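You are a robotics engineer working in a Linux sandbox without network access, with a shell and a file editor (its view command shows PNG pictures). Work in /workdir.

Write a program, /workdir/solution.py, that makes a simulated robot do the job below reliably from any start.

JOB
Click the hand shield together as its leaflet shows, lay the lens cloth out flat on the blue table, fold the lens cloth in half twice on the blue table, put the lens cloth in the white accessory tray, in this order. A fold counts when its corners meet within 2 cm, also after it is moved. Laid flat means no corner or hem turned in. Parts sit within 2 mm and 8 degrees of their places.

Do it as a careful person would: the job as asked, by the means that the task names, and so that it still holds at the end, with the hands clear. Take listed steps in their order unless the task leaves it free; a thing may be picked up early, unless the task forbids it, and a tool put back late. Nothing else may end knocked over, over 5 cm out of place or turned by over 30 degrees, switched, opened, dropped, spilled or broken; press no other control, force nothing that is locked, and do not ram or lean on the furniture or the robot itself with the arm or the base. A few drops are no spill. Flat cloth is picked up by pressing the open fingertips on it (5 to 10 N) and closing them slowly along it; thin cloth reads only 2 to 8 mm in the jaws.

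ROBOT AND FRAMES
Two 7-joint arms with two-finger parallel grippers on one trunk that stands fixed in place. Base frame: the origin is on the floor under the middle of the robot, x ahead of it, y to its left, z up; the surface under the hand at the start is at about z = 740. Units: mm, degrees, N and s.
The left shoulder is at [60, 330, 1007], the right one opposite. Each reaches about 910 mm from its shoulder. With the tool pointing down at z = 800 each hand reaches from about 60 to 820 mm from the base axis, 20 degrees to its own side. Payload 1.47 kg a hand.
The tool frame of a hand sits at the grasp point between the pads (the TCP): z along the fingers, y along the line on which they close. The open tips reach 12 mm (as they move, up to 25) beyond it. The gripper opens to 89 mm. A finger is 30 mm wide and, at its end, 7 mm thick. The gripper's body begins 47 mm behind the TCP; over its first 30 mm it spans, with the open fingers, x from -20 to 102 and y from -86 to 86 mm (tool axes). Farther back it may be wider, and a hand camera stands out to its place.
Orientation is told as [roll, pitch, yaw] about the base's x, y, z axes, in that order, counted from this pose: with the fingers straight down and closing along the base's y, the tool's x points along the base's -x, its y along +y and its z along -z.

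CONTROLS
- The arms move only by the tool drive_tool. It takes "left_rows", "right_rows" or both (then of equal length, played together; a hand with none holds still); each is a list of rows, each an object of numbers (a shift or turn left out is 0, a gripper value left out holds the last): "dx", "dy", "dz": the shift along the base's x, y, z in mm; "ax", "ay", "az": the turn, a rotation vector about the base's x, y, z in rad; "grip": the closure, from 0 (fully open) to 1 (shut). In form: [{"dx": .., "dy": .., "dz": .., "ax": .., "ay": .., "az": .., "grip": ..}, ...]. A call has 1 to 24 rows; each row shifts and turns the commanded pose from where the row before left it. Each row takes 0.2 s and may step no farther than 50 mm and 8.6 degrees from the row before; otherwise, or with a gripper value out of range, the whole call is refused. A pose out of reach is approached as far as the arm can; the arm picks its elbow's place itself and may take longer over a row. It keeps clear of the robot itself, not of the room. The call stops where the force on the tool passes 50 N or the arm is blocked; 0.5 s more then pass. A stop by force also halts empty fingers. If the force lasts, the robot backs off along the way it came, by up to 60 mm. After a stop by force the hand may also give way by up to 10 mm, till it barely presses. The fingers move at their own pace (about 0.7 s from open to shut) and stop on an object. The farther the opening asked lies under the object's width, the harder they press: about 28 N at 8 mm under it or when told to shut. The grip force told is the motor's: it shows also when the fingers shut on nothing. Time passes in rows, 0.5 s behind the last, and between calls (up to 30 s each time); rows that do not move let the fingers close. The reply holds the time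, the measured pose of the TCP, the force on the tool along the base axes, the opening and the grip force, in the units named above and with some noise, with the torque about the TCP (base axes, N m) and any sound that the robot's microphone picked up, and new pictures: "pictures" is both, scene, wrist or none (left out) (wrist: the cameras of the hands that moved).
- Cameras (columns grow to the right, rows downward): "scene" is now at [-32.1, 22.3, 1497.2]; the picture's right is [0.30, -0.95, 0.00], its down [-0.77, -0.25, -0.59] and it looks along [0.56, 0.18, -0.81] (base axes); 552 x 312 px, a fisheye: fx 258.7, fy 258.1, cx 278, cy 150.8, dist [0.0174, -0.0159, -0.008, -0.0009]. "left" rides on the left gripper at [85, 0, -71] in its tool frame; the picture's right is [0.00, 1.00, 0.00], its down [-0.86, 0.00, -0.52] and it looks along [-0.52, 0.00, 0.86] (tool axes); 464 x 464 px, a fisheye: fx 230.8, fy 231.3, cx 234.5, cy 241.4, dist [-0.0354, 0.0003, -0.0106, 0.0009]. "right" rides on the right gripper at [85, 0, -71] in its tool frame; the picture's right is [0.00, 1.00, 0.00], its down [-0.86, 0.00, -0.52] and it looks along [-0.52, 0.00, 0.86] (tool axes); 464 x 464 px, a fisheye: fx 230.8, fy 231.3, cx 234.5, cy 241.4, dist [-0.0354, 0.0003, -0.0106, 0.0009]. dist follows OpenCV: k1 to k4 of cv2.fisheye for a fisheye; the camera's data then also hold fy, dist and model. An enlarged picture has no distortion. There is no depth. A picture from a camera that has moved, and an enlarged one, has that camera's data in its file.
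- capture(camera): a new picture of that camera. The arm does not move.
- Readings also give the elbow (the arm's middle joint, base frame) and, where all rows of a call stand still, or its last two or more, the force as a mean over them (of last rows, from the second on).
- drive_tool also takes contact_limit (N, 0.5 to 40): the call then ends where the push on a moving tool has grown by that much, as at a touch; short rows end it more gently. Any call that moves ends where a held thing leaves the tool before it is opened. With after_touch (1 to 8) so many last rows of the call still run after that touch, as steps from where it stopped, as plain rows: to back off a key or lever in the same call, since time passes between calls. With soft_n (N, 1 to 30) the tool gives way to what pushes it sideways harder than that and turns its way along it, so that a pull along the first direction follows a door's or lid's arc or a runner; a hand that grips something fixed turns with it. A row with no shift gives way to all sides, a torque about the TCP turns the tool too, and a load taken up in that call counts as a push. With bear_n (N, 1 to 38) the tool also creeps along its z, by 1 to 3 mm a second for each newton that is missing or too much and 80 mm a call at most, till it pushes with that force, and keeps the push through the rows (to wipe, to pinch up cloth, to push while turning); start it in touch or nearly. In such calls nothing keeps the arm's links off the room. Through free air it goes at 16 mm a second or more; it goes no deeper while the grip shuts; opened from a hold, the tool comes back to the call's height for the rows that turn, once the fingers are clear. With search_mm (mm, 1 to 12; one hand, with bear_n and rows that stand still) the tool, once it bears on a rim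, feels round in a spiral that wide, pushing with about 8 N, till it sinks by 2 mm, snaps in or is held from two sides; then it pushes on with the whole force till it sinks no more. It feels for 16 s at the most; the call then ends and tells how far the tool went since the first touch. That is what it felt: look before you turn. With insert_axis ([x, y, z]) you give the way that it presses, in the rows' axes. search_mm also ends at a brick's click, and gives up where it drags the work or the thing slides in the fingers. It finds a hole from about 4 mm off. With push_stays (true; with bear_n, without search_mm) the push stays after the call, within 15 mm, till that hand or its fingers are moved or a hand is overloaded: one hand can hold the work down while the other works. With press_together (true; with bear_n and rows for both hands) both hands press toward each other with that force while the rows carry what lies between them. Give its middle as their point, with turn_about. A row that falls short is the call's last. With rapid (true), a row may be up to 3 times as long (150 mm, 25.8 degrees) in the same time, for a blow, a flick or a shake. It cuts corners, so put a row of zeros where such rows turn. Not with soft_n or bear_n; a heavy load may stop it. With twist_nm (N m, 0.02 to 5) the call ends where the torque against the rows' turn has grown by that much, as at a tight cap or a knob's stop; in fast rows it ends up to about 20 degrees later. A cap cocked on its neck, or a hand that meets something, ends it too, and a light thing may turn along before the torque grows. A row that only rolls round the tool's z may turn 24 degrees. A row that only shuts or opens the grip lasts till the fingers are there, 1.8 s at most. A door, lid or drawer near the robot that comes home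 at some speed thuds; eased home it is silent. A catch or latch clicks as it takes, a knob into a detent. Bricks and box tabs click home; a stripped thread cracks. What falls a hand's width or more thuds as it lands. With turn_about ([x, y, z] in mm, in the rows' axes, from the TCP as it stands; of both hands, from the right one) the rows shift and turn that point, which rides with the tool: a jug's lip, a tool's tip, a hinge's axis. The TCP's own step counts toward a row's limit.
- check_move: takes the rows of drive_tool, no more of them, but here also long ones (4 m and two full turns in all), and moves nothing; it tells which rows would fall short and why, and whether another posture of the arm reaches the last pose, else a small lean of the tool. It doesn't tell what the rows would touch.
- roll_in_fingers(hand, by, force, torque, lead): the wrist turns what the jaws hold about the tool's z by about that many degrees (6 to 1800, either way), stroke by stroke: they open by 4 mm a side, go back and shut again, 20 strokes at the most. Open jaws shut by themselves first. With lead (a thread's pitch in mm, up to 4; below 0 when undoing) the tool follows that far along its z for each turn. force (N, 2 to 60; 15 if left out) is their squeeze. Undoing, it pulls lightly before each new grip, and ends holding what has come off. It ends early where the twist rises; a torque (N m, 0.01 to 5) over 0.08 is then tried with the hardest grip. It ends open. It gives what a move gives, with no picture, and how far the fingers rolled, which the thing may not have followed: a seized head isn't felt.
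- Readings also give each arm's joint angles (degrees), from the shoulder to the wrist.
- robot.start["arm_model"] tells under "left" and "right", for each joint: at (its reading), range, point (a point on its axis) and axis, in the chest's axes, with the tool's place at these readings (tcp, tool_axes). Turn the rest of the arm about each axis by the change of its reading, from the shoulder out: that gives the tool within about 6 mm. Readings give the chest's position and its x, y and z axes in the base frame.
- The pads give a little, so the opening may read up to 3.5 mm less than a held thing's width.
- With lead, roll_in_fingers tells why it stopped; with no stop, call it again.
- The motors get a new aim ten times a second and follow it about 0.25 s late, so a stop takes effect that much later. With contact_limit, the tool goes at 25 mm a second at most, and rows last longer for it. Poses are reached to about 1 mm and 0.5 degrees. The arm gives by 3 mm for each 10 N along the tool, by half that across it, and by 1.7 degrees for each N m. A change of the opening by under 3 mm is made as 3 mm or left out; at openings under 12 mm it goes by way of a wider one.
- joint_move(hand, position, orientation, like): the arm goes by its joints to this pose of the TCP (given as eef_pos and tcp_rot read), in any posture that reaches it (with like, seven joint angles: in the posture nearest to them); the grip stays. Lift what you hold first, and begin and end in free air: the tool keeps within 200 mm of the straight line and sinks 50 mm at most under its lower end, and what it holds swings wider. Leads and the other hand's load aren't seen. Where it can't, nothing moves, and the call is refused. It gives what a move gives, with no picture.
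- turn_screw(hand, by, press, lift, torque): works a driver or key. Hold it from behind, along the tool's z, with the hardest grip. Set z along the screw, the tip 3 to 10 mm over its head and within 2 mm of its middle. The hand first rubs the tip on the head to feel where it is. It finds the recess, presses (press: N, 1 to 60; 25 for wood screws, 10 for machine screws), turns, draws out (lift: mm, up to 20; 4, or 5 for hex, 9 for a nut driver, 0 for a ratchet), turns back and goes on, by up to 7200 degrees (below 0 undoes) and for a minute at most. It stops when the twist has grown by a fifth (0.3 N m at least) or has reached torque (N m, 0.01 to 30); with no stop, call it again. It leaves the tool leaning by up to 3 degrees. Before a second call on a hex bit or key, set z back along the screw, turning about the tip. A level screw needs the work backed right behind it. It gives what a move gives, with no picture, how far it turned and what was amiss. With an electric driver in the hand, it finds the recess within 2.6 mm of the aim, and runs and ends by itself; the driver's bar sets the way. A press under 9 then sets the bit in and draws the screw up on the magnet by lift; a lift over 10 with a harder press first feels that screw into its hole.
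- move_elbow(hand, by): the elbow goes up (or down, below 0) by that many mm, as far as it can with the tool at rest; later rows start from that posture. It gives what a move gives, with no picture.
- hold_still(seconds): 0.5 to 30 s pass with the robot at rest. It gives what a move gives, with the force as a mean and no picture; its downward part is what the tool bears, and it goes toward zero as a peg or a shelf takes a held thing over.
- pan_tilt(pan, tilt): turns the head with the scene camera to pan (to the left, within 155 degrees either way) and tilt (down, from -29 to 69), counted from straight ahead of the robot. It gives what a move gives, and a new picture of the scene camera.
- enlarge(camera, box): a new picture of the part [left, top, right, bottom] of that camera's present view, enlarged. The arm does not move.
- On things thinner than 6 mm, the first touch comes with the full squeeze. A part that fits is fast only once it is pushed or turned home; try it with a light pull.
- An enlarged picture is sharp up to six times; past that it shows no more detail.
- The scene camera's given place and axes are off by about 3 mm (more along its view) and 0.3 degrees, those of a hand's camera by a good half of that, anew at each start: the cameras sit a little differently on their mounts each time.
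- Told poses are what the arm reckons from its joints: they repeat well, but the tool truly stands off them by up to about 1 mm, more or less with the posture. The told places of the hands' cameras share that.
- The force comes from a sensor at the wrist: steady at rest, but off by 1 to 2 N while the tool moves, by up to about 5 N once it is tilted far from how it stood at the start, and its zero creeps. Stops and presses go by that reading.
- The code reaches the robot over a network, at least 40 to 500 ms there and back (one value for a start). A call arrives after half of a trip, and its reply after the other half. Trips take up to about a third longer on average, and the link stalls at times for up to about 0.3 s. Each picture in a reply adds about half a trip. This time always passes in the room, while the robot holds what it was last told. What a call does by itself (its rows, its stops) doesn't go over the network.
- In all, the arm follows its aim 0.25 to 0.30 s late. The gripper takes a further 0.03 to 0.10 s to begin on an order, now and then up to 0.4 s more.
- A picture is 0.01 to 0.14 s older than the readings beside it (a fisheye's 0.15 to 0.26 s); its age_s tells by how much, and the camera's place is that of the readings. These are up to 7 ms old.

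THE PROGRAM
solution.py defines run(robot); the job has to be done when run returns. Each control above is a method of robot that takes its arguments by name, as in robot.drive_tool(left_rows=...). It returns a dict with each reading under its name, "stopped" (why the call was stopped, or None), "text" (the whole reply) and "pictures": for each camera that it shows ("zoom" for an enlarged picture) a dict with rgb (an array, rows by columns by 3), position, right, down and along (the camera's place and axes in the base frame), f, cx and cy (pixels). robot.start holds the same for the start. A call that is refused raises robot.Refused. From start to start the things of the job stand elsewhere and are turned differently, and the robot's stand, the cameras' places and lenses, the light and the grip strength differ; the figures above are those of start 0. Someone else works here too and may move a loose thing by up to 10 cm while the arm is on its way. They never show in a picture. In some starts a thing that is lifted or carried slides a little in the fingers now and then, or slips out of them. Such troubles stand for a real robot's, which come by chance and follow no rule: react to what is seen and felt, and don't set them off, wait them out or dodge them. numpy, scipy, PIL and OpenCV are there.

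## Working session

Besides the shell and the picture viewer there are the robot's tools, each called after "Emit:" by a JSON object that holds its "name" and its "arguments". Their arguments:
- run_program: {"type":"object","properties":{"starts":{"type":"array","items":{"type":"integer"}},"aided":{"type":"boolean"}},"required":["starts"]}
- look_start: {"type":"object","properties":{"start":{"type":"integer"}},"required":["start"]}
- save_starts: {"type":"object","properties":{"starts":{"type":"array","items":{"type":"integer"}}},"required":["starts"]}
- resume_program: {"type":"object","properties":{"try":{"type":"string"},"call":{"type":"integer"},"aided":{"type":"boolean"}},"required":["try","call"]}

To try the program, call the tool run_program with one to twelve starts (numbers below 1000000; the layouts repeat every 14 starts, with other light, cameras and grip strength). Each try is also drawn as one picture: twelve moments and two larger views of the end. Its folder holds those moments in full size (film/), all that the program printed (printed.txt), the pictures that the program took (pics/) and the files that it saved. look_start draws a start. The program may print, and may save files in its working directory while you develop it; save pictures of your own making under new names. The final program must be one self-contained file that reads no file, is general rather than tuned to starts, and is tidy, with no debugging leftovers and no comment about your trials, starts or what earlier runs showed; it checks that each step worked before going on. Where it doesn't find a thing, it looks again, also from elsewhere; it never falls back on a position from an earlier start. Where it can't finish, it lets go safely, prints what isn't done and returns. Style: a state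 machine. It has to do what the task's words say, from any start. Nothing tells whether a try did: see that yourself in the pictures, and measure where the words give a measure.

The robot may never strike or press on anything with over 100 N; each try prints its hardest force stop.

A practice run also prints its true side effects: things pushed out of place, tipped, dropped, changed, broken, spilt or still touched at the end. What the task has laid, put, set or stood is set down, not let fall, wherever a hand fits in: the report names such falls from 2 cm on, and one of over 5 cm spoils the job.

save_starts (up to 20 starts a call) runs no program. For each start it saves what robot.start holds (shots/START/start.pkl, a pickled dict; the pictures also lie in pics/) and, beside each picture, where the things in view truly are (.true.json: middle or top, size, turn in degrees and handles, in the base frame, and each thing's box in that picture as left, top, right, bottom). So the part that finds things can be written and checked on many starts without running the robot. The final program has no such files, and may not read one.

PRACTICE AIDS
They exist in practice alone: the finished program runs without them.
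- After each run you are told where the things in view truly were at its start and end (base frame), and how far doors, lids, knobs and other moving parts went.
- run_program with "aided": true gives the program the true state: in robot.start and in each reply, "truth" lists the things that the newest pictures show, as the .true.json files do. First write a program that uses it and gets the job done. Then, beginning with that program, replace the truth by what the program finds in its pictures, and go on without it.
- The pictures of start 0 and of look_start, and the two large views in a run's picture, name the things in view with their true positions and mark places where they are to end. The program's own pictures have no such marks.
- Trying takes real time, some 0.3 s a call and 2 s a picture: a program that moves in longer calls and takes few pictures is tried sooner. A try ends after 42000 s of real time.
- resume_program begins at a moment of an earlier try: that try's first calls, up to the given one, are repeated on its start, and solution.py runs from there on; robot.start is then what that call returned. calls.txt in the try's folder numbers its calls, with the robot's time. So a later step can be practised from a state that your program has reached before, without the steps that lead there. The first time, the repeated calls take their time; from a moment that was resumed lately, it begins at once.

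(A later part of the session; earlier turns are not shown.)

```bash
cd /workdir; cat dev/core.py
```

```text
import math
from collections import Counter
from contextlib import suppress
from enum import Enum

import cv2
import numpy as np
from scipy import interpolate, ndimage, optimize
from scipy.spatial.transform import Rotation

DOWN = np.diag([-1.0, 1.0, -1.0])
UP = np.array([0.0, 0.0, 1.0])
CAMERA_IN_TOOL = np.array([85.0, 0.0, -71.0])
STILL = [{}, {}]
TABLE = 740.0


class Trouble(Exception):
    """A step did not work."""


class Slip(Trouble):
    """What a hand held has left it."""


# ---------------------------------------------------------------- geometry

def unit(v):
    v = np.asarray(v, float)
    return v / max(np.linalg.norm(v), 1e-9)


def length(v):
    return float(np.linalg.norm(v))


def at(xy, z):
    return np.array([xy[0], xy[1], z], float)


def heading(degrees):
    return np.array([math.cos(math.radians(degrees)), math.sin(math.radians(degrees))])


def bearing(v):
    return math.degrees(math.atan2(v[1], v[0]))


def wrap(degrees, period=360.0):
    return (degrees + period / 2) % period - period / 2


def turn(axis, degrees):
    return Rotation.from_rotvec(unit(axis) * math.radians(degrees)).as_matrix()


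def rotvec(matrix):
    return Rotation.from_matrix(matrix).as_rotvec()


def tool(yaw, lean=0.0, toward=0.0):
    """Fingers down, turned by yaw, then leant so that they point toward a bearing."""
    return turn(at(heading(toward - 90), 0), lean) @ turn(UP, yaw) @ DOWN


def frame(along, closing):
    """The tool's axes from the way the fingers point and the line on which they close."""
    z = unit(along)
    y = unit(closing - z * np.dot(closing, z))
    return np.column_stack([np.cross(y, z), y, z])


def angles_of(axes):
    return [float(a) for a in Rotation.from_matrix(axes @ DOWN.T).as_euler("xyz", degrees=True)]


def grip_for(opening):
    return float(np.clip(1 - opening / 88.8, 0, 1))


class Pose:
    """Where a thing is: its origin and its axes."""

    def __init__(self, origin, axes=np.eye(3)):
        self.origin, self.axes = np.array(origin, float), axes

    @property
    def yaw(self):
        return bearing(self.axes[:, 0])

    @property
    def tilt(self):
        return math.degrees(math.acos(np.clip(self.axes[2, 2], -1, 1)))

    def __call__(self, points):
        return self.origin + np.asarray(points, float) @ self.axes.T

    def __matmul__(self, other):
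        return Pose(self(other.origin), self.axes @ other.axes)

    def inverse(self):
        return Pose(-self.origin @ self.axes, self.axes.T)

    def nudged(self, by):
        """Shifted (mm) and turned (degrees) along its own axes."""
        return self @ Pose(by[:3], Rotation.from_rotvec(by[3:], degrees=True).as_matrix())


def level(xy, z, yaw):
    return Pose(at(xy, z), turn(UP, yaw))


# ---------------------------------------------------------------- cameras

def project(pic, points):
    d = np.asarray(points, float) - pic["position"]
    x, y, z = d @ pic["right"], d @ pic["down"], d @ pic["along"]
    if pic.get("model") == "fisheye":
        r = np.maximum(np.hypot(x, y), 1e-9)
        t = np.arctan2(r, z)
        s = t * np.polyval(np.r_[pic["dist"][::-1], 1], t * t) / r
    else:
        s = 1 / np.maximum(z, 1e-6)
    return np.stack([pic["cx"] + pic["f"] * x * s, pic["cy"] + pic.get("fy", pic["f"]) * y * s], -1)


def rays(pic, pixels):
    pixels = np.asarray(pixels, float)
    x = (pixels[..., 0] - pic["cx"]) / pic["f"]
    y = (pixels[..., 1] - pic["cy"]) / pic.get("fy", pic["f"])
    z = np.ones_like(x)
    if pic.get("model") == "fisheye":
        r = np.maximum(np.hypot(x, y), 1e-9)
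        t = r.copy()
        for _ in range(8):
            t = r / np.polyval(np.r_[pic["dist"][::-1], 1], np.minimum(t, 1.5) ** 2)
        x, y, z = x * np.sin(t) / r, y * np.sin(t) / r, np.cos(t)
    d = x[..., None] * pic["right"] + y[..., None] * pic["down"] + z[..., None] * pic["along"]
    return d / np.linalg.norm(d, axis=-1, keepdims=True)


def on_plane(pic, pixels, z):
    d = rays(pic, pixels)
    return pic["position"] + d * ((z - pic["position"][2]) / d[..., 2])[..., None]


def mounted(pic, hand):
    """A hand camera's data with the tool at this pose."""
    return dict(pic, position=hand(CAMERA_IN_TOOL), right=hand.axes[:, 1],
                down=hand.axes @ [-0.856, 0, -0.517], along=hand.axes @ [-0.517, 0, 0.856])


def box_round(pic, points):
    """The part of the picture that holds these points."""
    pixels = project(pic, points)
    height, width = pic["rgb"].shape[:2]
    low = np.clip(pixels.min(0), 0, [width - 20, height - 20])
    high = np.clip(pixels.max(0), low + 20, [width, height])
    return [int(low[0]), int(low[1]), int(high[0]), int(high[1])]


def square(centre, half, z):
    return np.array([[centre[0] + a * half, centre[1] + b * half, z] for a in (-1, 0, 1) for b in (-1, 0, 1)])


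class Plan:
    """A picture redrawn on a level plane as seen from above: rows run along x, columns along y."""

    def __init__(self, pic, centre, half, z, step=1.0):
        self.pic, self.z, self.step = pic, z, step
        half = np.broadcast_to(half, 2)
        self.origin = np.asarray(centre[:2], float) - half
        i, j = np.mgrid[:int(2 * half[0] / step) + 1, :int(2 * half[1] / step) + 1]
        self.x, self.y = self.origin[0] + i * step, self.origin[1] + j * step
        pixels = project(pic, np.dstack([self.x, self.y, np.full(i.shape, z)])).astype(np.float32)
        height, width = pic["rgb"].shape[:2]
        self.seen = (pixels >= 0).all(2) & (pixels[..., 0] <= width - 1) & (pixels[..., 1] <= height - 1)
        self.rgb = cv2.remap(np.ascontiguousarray(pic["rgb"]), pixels[..., 0], pixels[..., 1], cv2.INTER_LINEAR)

    def place(self, cells):
        """Base x, y of (column, row) cells."""
        return self.origin + np.asarray(cells, float)[..., ::-1] * self.step

    def cell(self, xy):
        return ((np.asarray(xy, float)[..., :2] - self.origin) / self.step)[..., ::-1]


# ---------------------------------------------------------------- arms

class Kinematics:
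    """The arm's own model: where the tool is for given joints, and the reverse."""

    def __init__(self, model, chest, chest_axes):
        axes = np.array(chest_axes, float).T
        self.zero = np.radians(model["at"])
        self.limits = np.radians(model["range"])
        self.points = np.array(model["point"]) @ axes.T + chest
        self.axes = np.array([unit(axes @ a) for a in model["axis"]])
        self.tcp = axes @ model["tcp"] + chest
        self.tool = axes @ np.array(model["tool_axes"]).T
        self.shoulder = self.points[0]

    def forward(self, joints):
        spin, shift = np.eye(3), np.zeros(3)
        points, axes = [], []
        turns = Rotation.from_rotvec(self.axes * (joints - self.zero)[:, None]).as_matrix()
        for point, axis, step in zip(self.points, self.axes, turns):
            points.append(spin @ point + shift)
            axes.append(spin @ axis)
            shift = shift + spin @ (point - step @ point)
            spin = spin @ step
        return spin @ self.tcp + shift, spin @ self.tool, np.array(points), np.array(axes)

    def solve(self, position, axes, seed):
        """Joints near the seed that reach the pose, or None."""
        joints = np.array(seed, float)
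        for _ in range(60):
            p, r, points, joint_axes = self.forward(joints)
            error = np.r_[(position - p) / 300, rotvec(axes @ r.T)]
            if length(error) < 1e-3:
                return joints
            jacobian = np.vstack([np.cross(joint_axes, p - points).T / 300, joint_axes.T])
            step = jacobian.T @ np.linalg.solve(jacobian @ jacobian.T + 2e-3 * np.eye(6), error)
            joints = joints + step * min(1, 0.4 / max(np.abs(step).max(), 1e-9))
        return None

    def margin(self, joints):
        """Degrees left to the nearest joint limit or to the stretched elbow."""
        room = np.minimum(joints - self.limits[:, 0], self.limits[:, 1] - joints)
        return float(min(np.degrees(room).min(), np.degrees(joints[3]) - 22))

    def posture(self, position, axes):
        """Elbow-up joints for the pose, or None."""
        reach = position - self.shoulder
        first = math.radians(bearing(reach)) * self.axes[0][2]
        best = None
        for last in (-2.0, 0.0, 2.0):
            joints = self.solve(position, axes, [first, 0.3, 0, 1.7, 0, 1.2, last])
            if joints is not None:
                joints[6] = wrap(joints[6], 2 * math.pi)
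                cost = abs(joints[2]) + abs(joints[4])
                if self.margin(joints) > 0 and (best is None or cost < best[0]):
                    best = cost, joints
        return None if best is None else best[1]

    def ease(self, hand):
        """The margin of the joints with the tool at this pose."""
        joints = self.posture(hand.origin, hand.axes)
        return -1.0 if joints is None else self.margin(joints)


class Arm:
    """One arm with its camera. It keeps track of the commanded pose, from which drive_tool's rows count."""

    def __init__(self, rig, name):
        start = rig.robot.start
        self.rig, self.name, self.side = rig, name, 1 if name == "left" else -1
        self.model = Kinematics(start["arm_model"][name], np.array(start["chest position"]), start["chest axes"])
        self.lens, self.eye, self.gains = None, CAMERA_IN_TOOL, np.ones(3)
        self.sync()

    def reading(self, key):
        return self.rig.last[f"{self.name}_{key}"]

    @property
    def position(self):
        return np.array(self.reading("eef_pos"), float)

    @property
    def axes(self):
        return Rotation.from_euler("xyz", self.reading("tcp_rot"), degrees=True).as_matrix() @ DOWN

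    @property
    def pose(self):
        return Pose(self.position, self.axes)

    @property
    def joints(self):
        return np.radians(self.reading("joint angles"))

    @property
    def opening(self):
        return float(self.reading("grip_width"))

    @property
    def force(self):
        return np.array(self.reading("wrist_force"), float)

    @property
    def torque(self):
        return 1000 * np.array(self.reading("torque"), float)

    def holds(self, width):
        return abs(self.opening - width) < 4.5 and self.reading("grasp_force") > 6

    @property
    def loaded(self):
        return self.opening > 15 and self.reading("grasp_force") > 6

    def sync(self):
        self.aim, self.aim_axes = self.position, self.axes

    def rows(self, position=None, axes=None, opening=None, speed=240.0, count=None):
        """Rows for a straight move from the commanded pose, which is moved on to its end."""
        position = self.aim if position is None else np.asarray(position, float)
        axes = self.aim_axes if axes is None else axes
        shift, spin = position - self.aim, rotvec(axes @ self.aim_axes.T)
        count = count or max(1, math.ceil(length(shift) / (0.2 * speed)), math.ceil(length(spin) / 0.145))
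        row = dict(zip(("dx", "dy", "dz", "ax", "ay", "az"), map(float, np.r_[shift, spin] / count)))
        if opening is not None:
            row["grip"] = grip_for(opening)
        self.aim, self.aim_axes = position.copy(), axes
        return [dict(row) for _ in range(count)]

    def drive(self, rows, **options):
        return self.rig.drive({self: rows}, **options)

    def move(self, position=None, axes=None, opening=None, speed=240.0, **options):
        return self.drive(self.rows(position, axes, opening, speed), **options)

    def home_in(self, goal):
        """Correct the command until the readings show the goal, along the tool's x."""
        for _ in range(3):
            way = goal.axes[:, 0]
            miss = (goal.origin - self.position) @ way
            if abs(miss) < 0.6:
                return
            self.drive(self.rows(self.aim + 0.7 * miss * way) + STILL)

    def feel(self, position, limit=4.0):
        """Move slowly; tells whether the tool touched something on the way."""
        return bool(self.move(position, speed=25, contact_limit=limit)["stopped"])

    def travel(self, position, axes, opening=None):
        """Go through free air to a pose, by the joints where a straight move would wind up the wrist."""
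        position = np.asarray(position, float)
        goal = self.model.posture(position, axes)
        if goal is None:
            raise Trouble(f"the {self.name} hand does not reach {np.round(position)}")
        if np.abs(goal - self.joints)[[2, 4]].max() > 1.2 or not self.passable(position, axes):
            self.move(at(self.aim, max(self.aim[2], 910)))
            self.aim, self.aim_axes = at(position, max(position[2], 910)), axes
            self.rig.call([self], "joint_move", hand=self.name, position=self.aim.tolist(),
                          orientation=angles_of(axes), like=np.degrees(goal).tolist())
            self.sync()
        self.drive(self.rows(position, axes, opening) + STILL)

    def passable(self, position, axes):
        """Whether the joints keep off their limits on the straight way to a pose."""
        joints, spin = self.joints, rotvec(axes @ self.aim_axes.T)
        count = max(1, math.ceil(length(position - self.aim) / 120), math.ceil(length(spin) / 0.5))
        for s in np.arange(1, count + 1) / count:
            joints = self.model.solve(self.aim + s * (position - self.aim),
                                      Rotation.from_rotvec(s * spin).as_matrix() @ self.aim_axes, joints)
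            if joints is None or self.model.margin(joints) < 3:
                return False
        return True

    def park(self):
        self.travel([330, 480 * self.side, 1020], tool(180))

    def look(self, points=None):
        """A picture of the hand's camera, enlarged round the points if there are any."""
        if points is None:
            pic = self.rig.capture(self.name)
        else:
            pic = self.rig.enlarge(self.name, box_round(mounted(self.lens, self.pose), points))
        return dict(pic, position=self.pose(self.eye), rgb=np.minimum(pic["rgb"] * self.gains, 255).astype(np.uint8))


class Rig:
    """The robot with its two arms and its latest readings."""

    def __init__(self, robot):
        self.robot, self.last, self.snapped = robot, robot.start, False
        self.arms = self.left, self.right = Arm(self, "left"), Arm(self, "right")

    def note(self, reply):
        self.last = {**self.last, **reply}
        self.snapped |= "snap" in reply["text"]
        return reply

    def call(self, arms, control, **arguments):
        """Use a control that moves these arms."""
        try:
            return self.note(getattr(self.robot, control)(**arguments))
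        except self.robot.Refused as refusal:
            for arm in arms:
                arm.sync()
            raise Trouble(str(refusal)) from refusal

    def drive(self, plan, **options):
        """Play rows for one or both arms. Any stop but an expected touch is a Trouble."""
        count = max(len(rows) for rows in plan.values())
        plan = {arm: rows + [{}] * (count - len(rows)) for arm, rows in plan.items()}
        for first in range(0, count, 24):
            part = {f"{arm.name}_rows": rows[first:first + 24] for arm, rows in plan.items()}
            reply = self.call(plan, "drive_tool", **part, **options)
            if reply["stopped"]:
                break
        for arm in plan:
            if reply["stopped"] or "bear_n" in options or length(arm.aim - arm.position) > 12 + length(arm.force):
                arm.sync()
        if reply["stopped"] and not ("contact_limit" in options and "changed by" in reply["stopped"]):
            raise (Slip if "left the tool" in reply["stopped"] else Trouble)(reply["stopped"])
        return reply

    def capture(self, camera):
        return self.robot.capture(camera=camera)["pictures"][camera]

    def enlarge(self, camera, box):
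        return self.robot.enlarge(camera=camera, box=box)["pictures"]["zoom"]
```

```bash
cd /workdir; cat dev/e33.py dev/lab.py dev/dbg.py dev/res.py; cat dev/t21.py
```

```text
CAP = 1900
import json
def true_k(rig):
    t = truth(rig.last, 'lens cloth')
    return None if not t else np.array(t['own_corners'], float)
def note_k(job, tag, still=True, **more):
    rig = job.rig
    if still: rig.drive({rig.left: STILL[:1]})
    k = true_k(rig)
    if k is None or not hasattr(job, 'ids'): log('  K', tag, 'unseen'); return
    t = truth(rig.last, 'lens cloth')
    k = k[job.ids] - np.r_[job.cloth.zone.origin, 740]; c = job.cloth.corners
    rec = dict(tag=tag, t=rig.last['t'], pic=SEEN['n'], k=k.tolist(), rect=None if c is None else (c - job.cloth.zone.origin).tolist(), top=t['top_z'] - 740, open=t['lies_open'],
               misfit=None if c is None else [float(m) for m in job.cloth.shape.misfit(c)], w=[a.opening for a in (rig.right, rig.left)],
               tips=[(tip_of(a) - np.r_[job.cloth.zone.origin, 740]).tolist() for a in (rig.right, rig.left)], **more)
    with open('fold.jsonl', 'a') as f: print(json.dumps(rec), file=f)
    log('  K', tag, k.round().astype(int).tolist(), 'all %.0f' % max(length(a - b) for a in k for b in k), more)
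    return k
JOB = {}
def _q(self, in_tray=False):
    job = JOB['job']; sides = (132, 158) if in_tray else (136, 161); fills = bool(self.fills(sides, sides, (16, 10, 12))); more = {}
    if self.fills((120, 175), (120, 175), 30):
        try:
            c = self.open_corner(in_tray); more = dict(scatter=round(float(c.scatter), 1), curl=round(float(c.curl), 1))
        except Trouble as e: more = dict(err=str(e))
    ok = fills and more.get('scatter', 99) < 14
    k = note_k(job, 'stowed' if in_tray else 'packet', fills=fills, ok=ok, **more)
    return ok or (not in_tray and k is not None and self.corners is not None and max(length(a - b) for a in k for b in k) < 28)
Cloth.quartered = _q
_wrap_method(Cloth, 'shift_strip', lambda s, r: note_k(JOB['job'], 'shifted', False))
_wrap_method(Cloth, 'take_strip', lambda s, r: note_k(JOB['job'], 'taken', False))
_wrap_method(Cloth, 'lower_corner', lambda s, r, arm: note_k(JOB['job'], 'lower_' + arm.name, False, seen=(r - s.zone.origin).tolist()))
_slip_off = slip_off
def slip_off(arms):
    note_k(JOB['job'], 'laid', False); _slip_off(arms)
class Trial(Job):
    def fold_once(self):
        rig, cloth = self.rig, self.cloth; JOB['job'] = self
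        rig.drive({rig.left: STILL[:1]}); k = true_k(rig)
        if k is not None:
            c = k[:, :2].mean(0)
            self.ids = [int(np.argmax((k[:, :2] - c) @ heading(a))) for a in (-135, 135, -45, 45)]  # top near, top far, low near, low far
        note_k(self, 'flat', False)
        try: return Job.fold_once(self)
        finally: note_k(self, 'strip', ok=bool(cloth.halved))
    def stow_cloth(self):
        Job.stow_cloth(self)
        return State.JUDGE_CLOTH if self.rig.last['t'] < CAP - 450 else State.RETURN_TRAY
    def spread_cloth(self):
        if self.rig.last['t'] > CAP - 300: return State.RETURN_TRAY
        return Job.spread_cloth(self)
def run(robot):
    global PATIENCE
    PATIENCE = CAP - 130
    Trial(robot).run()
# fold experiments on resumed runs
class Lab:
    def __init__(self, robot, folder, ids=None):
        self.job = resumed(robot, folder); self.rig, self.cloth = self.job.rig, self.job.cloth; self.ids = ids
        if ids is None:
            self.rig.drive({self.rig.left: STILL[:1]}); k = true_k(self.rig); c = k[:, :2].mean(0)
            self.ids = [int(np.argmax((k[:, :2] - c) @ heading(a))) for a in (-135, 135, -45, 45)]
    def say(self, tag, *more, still=True):
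        if still: self.rig.drive({self.rig.left: STILL[:1]})
        k = true_k(self.rig)[self.ids] - np.r_[self.cloth.zone.origin, 740]
        print(tag, 't%.0f' % self.rig.last['t'], str(k.round().astype(int).tolist()).replace(', ', ','), 'all %.0f' % max(length(a - b) for a in k for b in k), *more); return k
    def size(self):
        c = self.cloth; return '' if c.corners is None else '%s %s' % (np.round(measures(c.corners)), np.round(c.shape.misfit(c.corners)))
    def play(self, state, until=('RETURN_TRAY', 'FREE_CLOTH')):
        while state.name not in until:
            name = state.name
            try: state = getattr(self.job, name.lower())()
            except Trouble as e: print('!!', name, e); self.say(name, self.size()); return
            self.say(name, self.size(), self.rig.right.opening, self.rig.left.opening)
_oc = Cloth.open_corner
def _ocl(self, in_tray):
    c = _oc(self, in_tray); log('  open corner scatter %.1f curl %.1f' % (c.scatter, c.curl)); return c
Cloth.open_corner = _ocl
# ---- development only
import os, pickle
def log(*a):
    with open('log.txt', 'a') as f: print(*a, file=f)
def keep(name, obj):
    pickle.dump(obj, open(name + '.pkl', 'wb'))
def truth(o, name):
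    for t in o.get('truth') or []:
        if t['name'] == name: return t
_note = Rig.note
def _n(self, r):
    _note(self, r)
    s = 't%.1f' % r.get('t', -1)
    for a in self.arms:
        k = np.r_[a.position * 8, a.opening, a.axes.ravel() * 50, a.force]
        if np.abs(getattr(a, '_k', 1e9) - k).max() > 1.5:
            a._k = k
            s += f" {a.name[0]} {a.reading('eef_pos')} {a.reading('tcp_rot')} F{a.reading('wrist_force')} T{a.reading('torque')} w{a.opening}/{a.reading('grasp_force')} J{[int(j) for j in a.reading('joint angles')]}".replace(', ', ',')
    known = ('t:', 'left_', 'right_', 'chest', 'head', 'pictures', 'left joints', 'right joints', 'stops so')
    extra = [l for l in r.get('text', '').split('\n') if not l.startswith(known)]
    log(s, str(r.get('stopped') or '')[:70], ' | '.join(l[:200] for l in extra if l != r.get('stopped')))
    return r
Rig.note = _n
SEEN = {'n': 0, 'truth': None}
def _cap(self, camera):
    r = self.robot.capture(camera=camera); SEEN['truth'] = r.get('truth'); return r['pictures'][camera]
def _enl(self, camera, box):
    r = self.robot.enlarge(camera=camera, box=box); SEEN['truth'] = r.get('truth'); return r['pictures']['zoom']
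Rig.capture, Rig.enlarge = _cap, _enl
_look = Arm.look
def _l(self, points=None):
    import inspect
    pic = _look(self, points); SEEN['n'] += 1
    names = [f.function for f in inspect.stack()[1:3]]; tag = '%03d_%s' % (SEEN['n'], names[1] if names[0] in ('look_down', 'see', 'look_over') else names[0])
    keep('p_' + tag, (pic, self.position, self.axes, self.opening, SEEN['truth']))
    log('  pic', tag, *[f"{t['name'].split()[1]}{t['centre']}y{t['yaw']}t{t['tilt']}".replace('.0', '').replace(', ', ',') for t in SEEN['truth'] or [] if any(k in t['name'] for k in ('glass', 'shield'))] if LOG_PARTS else [cloth_line(SEEN['truth'])])
    return pic
Arm.look = _l
LOG_PARTS = True
_fit = Model.fit
def _f(self, pic, pose, free=(0, 1, 5), reaches=(8, 4, 2, 1.5), front=np.inf):
    import inspect
    p, s = _fit(self, pic, pose, free, reaches, front)
    if inspect.stack()[1].function != 'locate':
        d = pose.inverse() @ p; log('    fit', self.name, np.round(p.origin, 1), 'yaw %.1f' % p.yaw, 'moved', np.round(d.origin, 2), np.round(np.degrees(rotvec(d.axes)), 1), 'share %.2f' % s)
    return p, s
Model.fit = _f
_loc = Model.locate
def _lc(self, pic, *guess):
    p, s = _loc(self, pic, *guess); log('    locate', self.name, np.round(p(self.size * UP / 2), 1), 'yaw %.1f tilt %.1f share %.2f' % (p.yaw, p.tilt, s)); return p, s
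Model.locate = _lc
def cloth_line(T):
    t = next((t for t in T or [] if t['name'] == 'lens cloth'), None)
    if not t: return ''
    k = np.array(t['own_corners']); k = (k - np.r_[SEEN.get('o', (0, 0)), 740]).round().astype(int)
    D = lambda i, j: length(k[i] - k[j])
    return 'cloth %s top %d open %.2f pairs %d %d | %d %d all %d' % (str(k.tolist()).replace(', ', ','), t['top_z'] - 740, t['lies_open'], D(0, 1), D(2, 3), D(1, 2), D(3, 0), max(D(i, j) for i in range(4) for j in range(i)))
def ct(rig, tag):
    log('  ct', tag, cloth_line(rig.last.get('truth')))
def peek(rig, tag, xy, h=150):
    pic = SEEN.get('scene') or rig.capture('scene'); SEEN['scene'] = pic
    rig.enlarge('scene', box_round(pic, np.r_[square(xy, 180, TABLE), square(xy, 160, TABLE + h)])); log('  peek', tag, cloth_line(SEEN['truth']))
import traceback
def _wrap_method(cls, name, after=None):
    f = getattr(cls, name)
    def g(self, *a, **k):
        r = f(self, *a, **k); after(self, r, *a, **k); return r
    setattr(cls, name, g)
def _shape_line(self, r):
    s = '  shape t%.0f area %.2f' % (self.rig.last['t'], self.shape.area / SIDE ** 2)
    if self.corners is not None:
        s += ' rect %s size %s misfit %s' % (str(np.round(self.corners - self.zone.origin).astype(int).tolist()).replace(', ', ','), np.round(measures(self.corners)), np.round(self.shape.misfit(self.corners)))
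    log(s)
_wrap_method(Cloth, 'survey', _shape_line)
_wrap_method(Cloth, 'stretch', lambda s, r: log('  stretch', round(s.span), round(r)))
for _m in ('trail', 'comb', 'shift_strip', 'take_strip', 'fold_again', 'stow'):
    _wrap_method(Cloth, _m, (lambda m: lambda s, r, *a, **k: ct(s.rig, m))(_m))
_wrap_method(Cloth, 'lower_corner', lambda s, r, arm: log('  lower', arm.name, np.round(r - s.zone.origin, 1)))
def _zone(self, r, *a):
    SEEN['o'] = self.origin; log('zone', self.origin)
_wrap_method(Zone, '__init__', _zone)
_pinch, _rub, _shut = pinch, rub, shut
def pinch(places, opening):
    r = _pinch(places, opening); log('  pinch', opening, *['%s%s=%.1f/%.0f' % (a.name[0], np.round(p[:2] - SEEN.get('o', 0)).astype(int), a.opening, a.reading('grasp_force')) for a, p in places.items()]); return r
def shut(arms):
    t = arms[0].rig.last['t']; _shut(arms); log('  shut %.1fs' % (arms[0].rig.last['t'] - t), *['%s=%.1f/%.0f' % (a.name[0], a.opening, a.reading('grasp_force')) for a in arms])
def rub(arm, place, shift, spin, **k):
    log('  rub', np.round(place[:2] - SEEN['o']), np.round(shift), round(spin)); return _rub(arm, place, shift, spin, **k)
_press, _evenly = press, press_evenly
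def press_evenly(arms, force):
    global press
    air = {a: (a.force, a.torque) for a in arms}; hist = {a: [] for a in arms}
    def spy(plan, force):
        _press(plan, force)
        for a in arms:
            F, side = a.force - air[a][0], unit(at(a.axes[:, 1], 0))
            hist[a].append('%.0f/%.0fN' % (((TABLE - a.position[2]) * (F @ side) - (a.torque - air[a][1]) @ np.cross(UP, side)) / max(F[2], 4), F[2]))
    press = spy
    try: _evenly(arms, force)
    finally: press = _press
    log('  even', *[a.name[0] + ' ' + ' '.join(h) for a, h in hist.items()])
def _state(name):
    f = getattr(Job, name)
    def g(self):
        global LOG_PARTS
        LOG_PARTS = name.upper() in SHIELD_STATES
        log('==', name.upper(), 't%.0f' % self.rig.last['t'])
        try: return f(self)
        except (Trouble, self.rig.robot.Refused) as e:
            log('!!', str(e)[:150]); raise
        except Exception as e:
            log('!! CRASH', traceback.format_exc()); raise Trouble('crash')
    setattr(Job, name, g)
for _s in State:
    if _s is not State.DONE: _state(_s.name.lower())
def corner_shot(cloth, k, off):
    L, c = cloth.left, cloth.corners[k]; axes = tool(270)
    L.travel(at(c + off, TABLE + 150) - axes @ CAMERA_IN_TOOL, axes); L.look(square(c - 0.25 * np.array(off), 38, TABLE))
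_cal = calibrate
def calibrate(arm):
    _cal(arm); log('calib', arm.name, np.round(arm.eye - CAMERA_IN_TOOL, 1), np.round(arm.gains, 2))
# helpers for resumed runs
import json, re
def true_k(rig):
    t = truth(rig.last, 'lens cloth')
    return None if not t else np.array(t['own_corners'], float)
def resumed(robot, folder):
    global LOG_PARTS
    LOG_PARTS = False
    job = Job(robot); rig = job.rig; text = open('/workdir/runs/%s/log.txt' % folder).read()
    nums = lambda s: [float(x) for x in re.findall(r'-?[\d.]+', s)]
    for arm in rig.arms:
        v = nums(re.search('calib %s (.*)' % arm.name, text)[1]); arm.eye, arm.gains = CAMERA_IN_TOOL + v[:3], np.array(v[3:])
        arm.lens = rig.capture(arm.name)
    zone = Zone.__new__(Zone); zone.origin = SEEN['o'] = np.array(nums(re.search('zone (.*)', text)[1])); log('zone', zone.origin)
    job.tray = Tray(rig, zone); job.tray.pose = job.tray.aside; job.cloth = Cloth(rig, zone, job.tray)
    return job
import sys, pickle; sys.path.insert(0,'/workdir'); sys.path.insert(0,'/workdir/dev')
import fake; from fake import *
POLY = {}
def _plan(self, pic, centre, half, z, step=1.0):
    self.pic, self.z, self.step = pic, z, step; half = np.broadcast_to(half, 2); self.origin = np.asarray(centre[:2], float) - half
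    i, j = np.mgrid[:int(2 * half[0] / step) + 1, :int(2 * half[1] / step) + 1]
    self.x, self.y = self.origin[0] + i * step, self.origin[1] + j * step; self.seen = np.ones(i.shape, bool)
    self.rgb = np.zeros(i.shape + (3,), np.uint8); self.rgb[:] = (90, 140, 210)
    cv2.fillPoly(self.rgb, [np.round(self.cell(np.array(POLY['p'], float) + POLY['o'])).astype(np.int32)], (230, 200, 60)); self.rgb += np.random.randint(0, 3, self.rgb.shape).astype(np.uint8)
S.Plan.__init__ = _plan
S.hem_near = lambda pic, p, w: p
S.Tray.find = lambda self: S.look_over(self.arm, self.pose.origin[:2] + [0, -40], 330)
def sq(u, v, d, w, a): return [np.array([u, v]) + i * d / 2 * heading(a) + j * w / 2 * heading(a + 90) for i, j in ((-1, -1), (-1, 1), (1, 1), (1, -1))]
only = sys.argv[2:]
for k in map(int, sys.argv[1].split(',')):
    f = Fake(k); f.grip = 2.0; f.o = np.r_[ZONES[k], 740]; rig = S.Rig(f); rig.note(f.reply()); rig.left.sync(); rig.right.sync()
    z = S.Zone.__new__(S.Zone); z.origin = POLY['o'] = S.SEEN['o'] = np.array(ZONES[k], float); T = S.Tray(rig, z); C = S.Cloth(rig, z, T)
    print('==== layout', k); rig.right.park()
    def step(name, poly, fn):
        if only and name not in only: return
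        print('--', name)
        if poly is not None: POLY['p'] = poly; f.quiet = True; C.survey(); f.quiet = False
        fn()
    T.pose = level(z(265, 400), 740, -20); f.quiet = bool(only); T.slide_to(T.aside); f.quiet = False
    step('round', sq(140, 130, 90, 180, 10), lambda: (C.trail(False, None), POLY.update(p=[(25, 45), (150, 40), (260, 100), (130, 120)]), rig.left.move(rig.left.aim + [130, 100, 90]), C.take_tail(),
         POLY.update(p=[(300, 25), (300, 280), (60, 160)]), C.take_next_corner(), C.spread()))
    for comb in (False,):
        step('lay', sq(170, 160, 250, 280, -8), lambda: C.lay_back(comb))
    step('slide', sq(115, 180, 226, 290, 5), lambda: (print(C.spread_out, C.overhangs, C.placed), C.slide()))
    step('turn', sq(165, 175, 290, 265, 0), C.turn_round)
    step('fold1', sq(168, 182, 293, 293, 3), lambda: (print(C.flat, C.placed), C.fold_once()))
    def tidy(t): C.open_corner(t)
    step('tidy', sq(123, 95, 150, 152, 0), lambda: tidy(False))
    def intray(): POLY['p'] = sq(130, 512, 150, 152, 0); C.corners = np.array(POLY['p']) + POLY['o']; tidy(True)
    step('intray', None, intray)
    POLY['bare'] = [0, 6]; step('fold2', sq(160, 105, 300, 148, 7), lambda: (print(C.halved), C.shift_strip(), POLY.update(p=sq(115, 108, 300, 148, 0)), C.survey(), print(C.halved, C.juts_out), C.take_strip(), POLY.update(p=sq(105, 121, 150, 148, 0)), C.fold_again()))
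    step('stow', sq(123, 95, 150, 152, 0), lambda: (C.stow(), T.slide_to(level(z(265, 460), 740, 20))))
```

```bash
cd /workdir; cat dev/v70.py; python3 dev/v70.py 066 packet 2>&1 | cut -c1-220; for d in runs/066_*; do tail -n 400 $d/log.txt | grep -o '^t[0-9.]*' | tail -1; done | tr '\n' ' '
```

```text
import json, glob, sys, numpy as np
run = sys.argv[1]; tags = sys.argv[2].split(',') if len(sys.argv) > 2 else None
L = np.linalg.norm
def sz(r):
    if r['rect'] is None: return 'norect'
    c = np.array(r['rect']); return '%3.0fx%3.0f/%3.0f mis %s' % (L(c[3]-c[0]), L(c[1]-c[0]), np.degrees(np.arctan2(*(c[3]-c[0])[::-1])), np.round(r['misfit']).astype(int).tolist())
for f in sorted(glob.glob(f'/workdir/runs/{run}_start*/fold.jsonl')):
    s = f.split('start')[1].split('/')[0]
    for l in open(f):
        r = json.loads(l); k = np.array(r['k'])
        if tags and r['tag'] not in tags: continue
        al = max(L(a-b) for a in k for b in k); al2 = max(L((a-b)[:2]) for a in k for b in k)
        ex = {x: r[x] for x in ('ok','fills','scatter','curl','err') if x in r}
        if 'seen' in r: ex['seen'] = np.round(r['seen']).tolist()
        t = r['tag']
        print(s, 't%4.0f p%03d %-7s' % (r['t'], r['pic'], t), str(k.round().astype(int).tolist()).replace(', ', ','), ('all %2.0f/%2.0f' % (al, al2) if t in ('packet','stowed','laid') else 'pairs %2.0f %2.0f' % (L(k[0]-k[2]), L(k[1]-k[3]))), sz(r) if t in ('flat','strip','packet','stowed','taken') else '', r['w'] if t in ('taken','laid') else '', str(ex).replace("'", ''))
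173 t1132 p111 packet  [[-1,178,14],[11,176,1],[-4,178,5],[7,178,1]] all 18/15 150x150/  0 mis [3, 3, 10]  {ok: True, fills: True, scatter: 3.3, curl: 1.3}
174 t 626 p058 packet  [[17,179,10],[25,181,1],[16,175,2],[19,169,1]] all 14/13 151x153/  1 mis [3, 1, 6]  {ok: True, fills: True, scatter: 8.3, curl: 0.0}
174 t1556 p127 packet  [[11,191,11],[18,189,4],[4,185,2],[13,178,3]] all 15/15 151x152/ -1 mis [3, 3, 7]  {ok: True, fills: True, scatter: 11.5, curl: 0.0}
175 t 784 p069 packet  [[22,197,13],[24,188,1],[21,193,7],[18,178,1]] all 23/19 150x154/ -6 mis [4, 1, 6]  {ok: False, fills: True, scatter: 16.8, curl: 1.2}
176 t 451 p048 packet  [[31,195,5],[30,187,1],[23,191,1],[28,181,1]] all 15/14 151x152/ -4 mis [5, 1, 4]  {ok: True, fills: True, scatter: 9.9, curl: 0.0}
176 t 986 p098 packet  [[16,198,2],[24,198,1],[17,196,1],[19,192,1]] all  8/ 8 146x151/ -8 mis [3, 2, 16]  {ok: False, fills: False, scatter: 0.0, curl: 0.0}
176 t1461 p136 packet  [[19,185,13],[26,183,5],[15,182,7],[24,177,6]] all 12/11 150x152/ -3 mis [2, 2, 7]  {ok: True, fills: True, scatter: 7.2, curl: 0.0}
177 t 462 p048 packet  [[13,189,7],[26,185,1],[13,185,7],[13,171,1]] all 19/19 150x154/ -2 mis [3, 2, 6]  {ok: True, fills: True, scatter: 0.0, curl: 0.0}
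177 t 911 p088 packet  [[23,176,11],[32,179,1],[24,175,6],[24,171,5]] all 14/11 149x152/ -0 mis [5, 1, 5]  {ok: True, fills: True, scatter: 9.4, curl: 0.0}
177 t1390 p131 packet  [[34,193,13],[34,191,4],[28,193,8],[33,185,5]] all 11/ 9 151x152/ -5 mis [2, 2, 4]  {ok: True, fills: True, scatter: 7.0, curl: 0.0}
177 t1692 p158 packet  [[23,188,16],[29,187,3],[24,189,5],[25,176,1]] all 19/13 150x152/ -3 mis [5, 1, 4]  {ok: True, fills: True, scatter: 0.9, curl: 0.4}
178 t1448 p119 packet  [[25,187,8],[25,185,1],[15,185,5],[26,177,4]] all 14/14 150x151/ -2 mis [4, 2, 5]  {ok: True, fills: True, scatter: 11.5, curl: 0.0}
179 t 716 p076 packet  [[14,206,11],[28,200,8],[18,206,8],[14,191,1]] all 18/17 151x152/ -6 mis [4, 2, 8]  {ok: True, fills: True, scatter: 11.5, curl: 0.0}
179 t1221 p113 packet  [[36,144,16],[10,123,1],[4,164,10],[32,161,1]] all 44/44 152x173/  5 mis [10, 4, 6]  {ok: False, fills: False, scatter: 0.0, curl: 0.0}
179 t1791 p162 packet  [[11,176,12],[21,171,1],[15,173,2],[14,158,1]] all 21/18 148x152/  0 mis [4, 2, 5]  {ok: True, fills: True, scatter: 0.0, curl: 0.0}
180 t1774 p160 packet  [[14,179,12],[24,187,3],[16,178,1],[22,183,4]] all 16/13 148x152/ -2 mis [6, 1, 4]  {ok: True, fills: True, scatter: 13.0, curl: 0.0}
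181 t1010 p097 packet  [[15,166,7],[26,178,4],[15,166,6],[26,172,9]] all 17/16 150x153/  1 mis [8, 1, 5]  {ok: False, fills: True, scatter: 17.4, curl: 0.0}
181 t1749 p160 packet  [[26,192,4],[29,188,1],[22,187,4],[30,183,3]] all 10/10 148x151/ -3 mis [3, 2, 7]  {ok: True, fills: True, scatter: 6.9, curl: 0.0}
182 t 677 p067 packet  [[17,188,8],[22,186,5],[10,181,4],[17,175,3]] all 14/13 151x152/ -2 mis [4, 1, 9]  {ok: True, fills: True, scatter: 10.1, curl: 0.0}
182 t1072 p097 packet  [[31,181,13],[30,184,1],[25,184,8],[29,181,1]] all 12/ 7 150x148/ -1 mis [3, 2, 5]  {ok: True, fills: True, scatter: 9.1, curl: 3.6}
182 t1573 p138 packet  [[32,191,13],[27,186,7],[21,184,5],[19,170,1]] all 27/25 153x151/ -2 mis [4, 3, 3]  {ok: False, fills: True, scatter: 23.4, curl: 0.0}
183 t1149 p095 packet  [[20,193,13],[31,196,1],[18,192,4],[29,196,1]] all 17/14 149x154/ -5 mis [5, 1, 5]  {ok: True, fills: True, scatter: 11.4, curl: 0.0}
t1675.2 t1655.5 t1619.0 t1794.3 t1515.2 t1755.7 t1635.2 t1851.7 t1831.2 t1802.3 t1639.8 t1797.0 
```

```bash
cd /workdir; python3 dev/flow3.py 066 2>&1 | cut -c1-400 | head -80
```

```text
172 room(212) S!mt S!mt S S!db S S!cl S S!mt S S [0.79 243x292 15,5,10] sl [0.79 243x293 16,6,10] L [0.64 207x282 23,11,6] sl [0.94 297x287 19,10,5] L [0.63 202x287 27,18,7] sl [0.90 288x285 26,14,7] T [0.82 266x279 19,14,17] sl [0.85 264x289 17,7,14] L [0.60] sl [0.87 289x277 34,16,10] T [0.77 259x264 3,6,15] sl [0.78 260x264 4,4,20] L [0.54] sl [0.77 265x261 18,9,9] ret(1650) 

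173 room(352) S [0.81 265x270 6,5,17] sl [0.81 261x275 8,7,12] L [0.64 210x275 9,7,3] sl [0.91 299x276 19,8,9] T [0.95 291x290 10,3,11] sl [0.94 287x293 10,2,10] L [0.60] sl [0.92 294x286 43,22,7] T [0.85 278x280 36,13,9] sl [0.92 291x292 45,20,4] L [0.65 208x288 42,21,8] sl [0.94 298x289 42,17,4] T [0.94 291x288 8,6,12] sl [0.95 289x297 6,3,5] S!mt S [0.89 266x295 13,5,27] sl [0.88 266x296 13,6,2

174 room(224) S!nc S!nc S [0.83 253x294 3,3,4] sl [0.82 254x292 5,5,4] L [0.68 208x293 6,4,3] sl [0.96 297x291 9,4,4] F1(530) sh tk F2 ST!x S!miss S!nc S [0.80 250x289 20,9,15] sl [0.80 251x288 21,10,15] L [0.69 215x292 28,4,3] sl [0.95 297x291 23,5,6] L [0.55] sl [0.92 296x287 35,21,4] T [0.90 277x292 19,7,18] sl [0.90 277x292 20,7,17] sl [0.93 284x297 25,5,7] L [0.64 212x271 19,12,17] sl [0.91 2

175 room(200) S!mt S [0.74 264x250 44,29,34] L [0.70 221x287 19,13,4] sl [0.95 297x290 28,10,5] L [0.66 217x278 23,18,14] sl [0.94 297x288 36,18,8] sl [0.94 290x295 34,18,6] sl [0.94 290x295 34,18,6] sl [0.94 290x295 34,18,7] T [0.92 293x285 17,15,9] sl [0.92 293x285 17,15,10] sl [0.92 293x284 15,15,11] sl [0.92 291x286 17,15,9] sl [0.92 291x287 15,15,7] L [0.67 209x290 10,3,2] sl [0.68 213x291 12

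176 room(173) S [0.75 254x262 9,4,30] L [0.67 207x293 12,11,6] sl [0.95 296x289 8,7,7] F1(359) sh tk F2 ST S!db S!mt S S [0.80 245x293 22,14,21] sl [0.79 246x290 21,13,20] L [0.63 192x291 14,7,8] sl [0.96 297x291 7,3,3] F1(892) sh tk F2 ST!x S!mt S!mt S!mt S [0.76 241x285 19,4,8] sl [0.75 242x281 21,4,7] L [0.62 193x289 13,9,8] sl [0.95 297x288 7,6,6] F1(1370) sh tk F2 ST ret(1496) 

177 room(186) S [0.82 251x295 11,5,4] L [0.71 221x292 8,5,6] sl [0.96 300x290 9,11,5] sl [0.96 296x291 8,4,4] F1(373) sh tk F2 ST S!nc S!db S!nc S [0.82 254x291 11,4,11] sl [0.82 253x293 10,5,11] L [0.65 206x287 10,7,7] sl [0.96 297x289 9,4,6] F1(812) sh tk F2 ST S!db S S [0.86 265x292 31,3,5] L [0.68 208x293 7,3,3] sl [0.96 297x293 5,5,2] F1(1302) sh tk F2 ST!x S [0.79 262x270 10,7,28] sl [0.84 2

178 room(266) S!db S [0.85 265x288 16,7,7] sl [0.85 262x294 25,7,4] L [0.68 208x292 10,3,3] sl [0.97 297x292 12,3,4] L [0.69 211x291 13,5,6] sl [0.96 297x291 14,4,5] T!slip S!blk S [0.73 253x256 9,5,13] L [0.62 211x264 11,5,11] sl [0.86 297x260 12,5,9] T [0.86 277x277 17,9,14] sl [0.90 278x293 14,16,9] L [0.67 209x288 10,4,7] sl [0.93 294x286 15,7,6] sl [0.93 287x292 16,7,5] L [0.69 217x287 13,5,8

179 room(218) S!mt S!mt S!cl S [0.82 250x293 11,3,16] sl [0.81 250x290 10,2,11] L [0.67 205x294 9,5,4] sl [0.97 298x292 8,5,5] F1(625) sh tk F2 ST!x S!miss S!miss S!nc S!nc S [0.78 241x291 14,2,3] L [0.62 207x264 8,6,25] sl [0.96 296x291 15,4,2] L [0.68 210x293 11,4,6] sl [0.96 297x291 18,6,2] T [0.93 290x288 10,5,7] F1(1130) sh tk F2!x S!mt S [0.67 240x254 14,7,5] L [0.60] sl [0.85 296x257 6,3,4]

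180 room(180) S [0.85 289x264 9,8,14] L [0.61 212x263 21,7,6] sl [0.84 298x254 15,4,9] T [0.81 251x291 12,11,12] sl [0.87 268x291 7,6,10] L [0.63 194x290 5,8,9] sl [0.87 271x291 19,11,8] L [0.64 194x291 7,3,10] sl [0.85 268x287 19,10,5] T!slip S!nc S!nc S!miss S [0.68 249x239 10,6,23] sl [0.69 255x238 10,6,19] L [0.63 220x256 11,4,9] sl [0.85 296x256 14,4,8] T [0.78 248x280 11,5,17] sl [0.85 261x2

181 room(182) S [0.85 256x295 8,3,12] sl [0.85 255x294 8,3,13] L [0.69 211x295 7,4,3] sl [0.97 299x291 8,7,3] sl [0.96 291x297 9,3,5] L [0.62 196x289 30,16,8] sl [0.87 273x288 22,14,11] T [0.83 288x262 14,13,13] sl [0.87 285x278 18,12,10] L [0.61 204x272 13,9,8] sl [0.89 296x273 21,9,8] T [0.94 290x288 10,4,12] sl [0.95 289x294 10,4,10] L [0.63 194x291 8,4,8] sl [0.86 266x290 11,3,7] S!db S!mt S [

182 room(305) S!miss S [0.87 266x292 12,5,19] L [0.67 207x291 6,2,4] sl [0.95 296x288 7,3,4] F1(583) sh tk F2 ST!x S!slip S [0.83 253x293 13,8,14] L [0.69 210x294 6,3,3] sl [0.96 296x292 7,3,4] F1(940) sh tk sh tk F2 ST S!nc S S [0.83 279x267 20,18,16] sl [0.84 279x270 26,16,14] L [0.65 201x292 13,8,10] sl [0.96 296x290 7,3,4] F1(1478) sh tk F2 ST!x ret(1617) 

183 room(246) S [0.68 235x260 17,12,32] L [0.60] sl [0.88 296x268 27,10,11] T [0.91 279x292 10,9,19] sl [0.94 286x294 7,5,10] L [0.68 207x294 7,7,4] sl [0.96 297x292 11,12,3] L [0.56] sl [0.80 280x254 20,9,13] T [0.71 241x260 3,3,16] sl [0.76 262x257 3,3,17] L [0.58] sl [0.82 265x274 11,4,15] S!mt S [0.83 253x292 15,3,10] L [0.59] sl [0.97 297x291 5,2,5] F1(1042) sh tk F2 ST S!miss S!db S [0.80 29
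```

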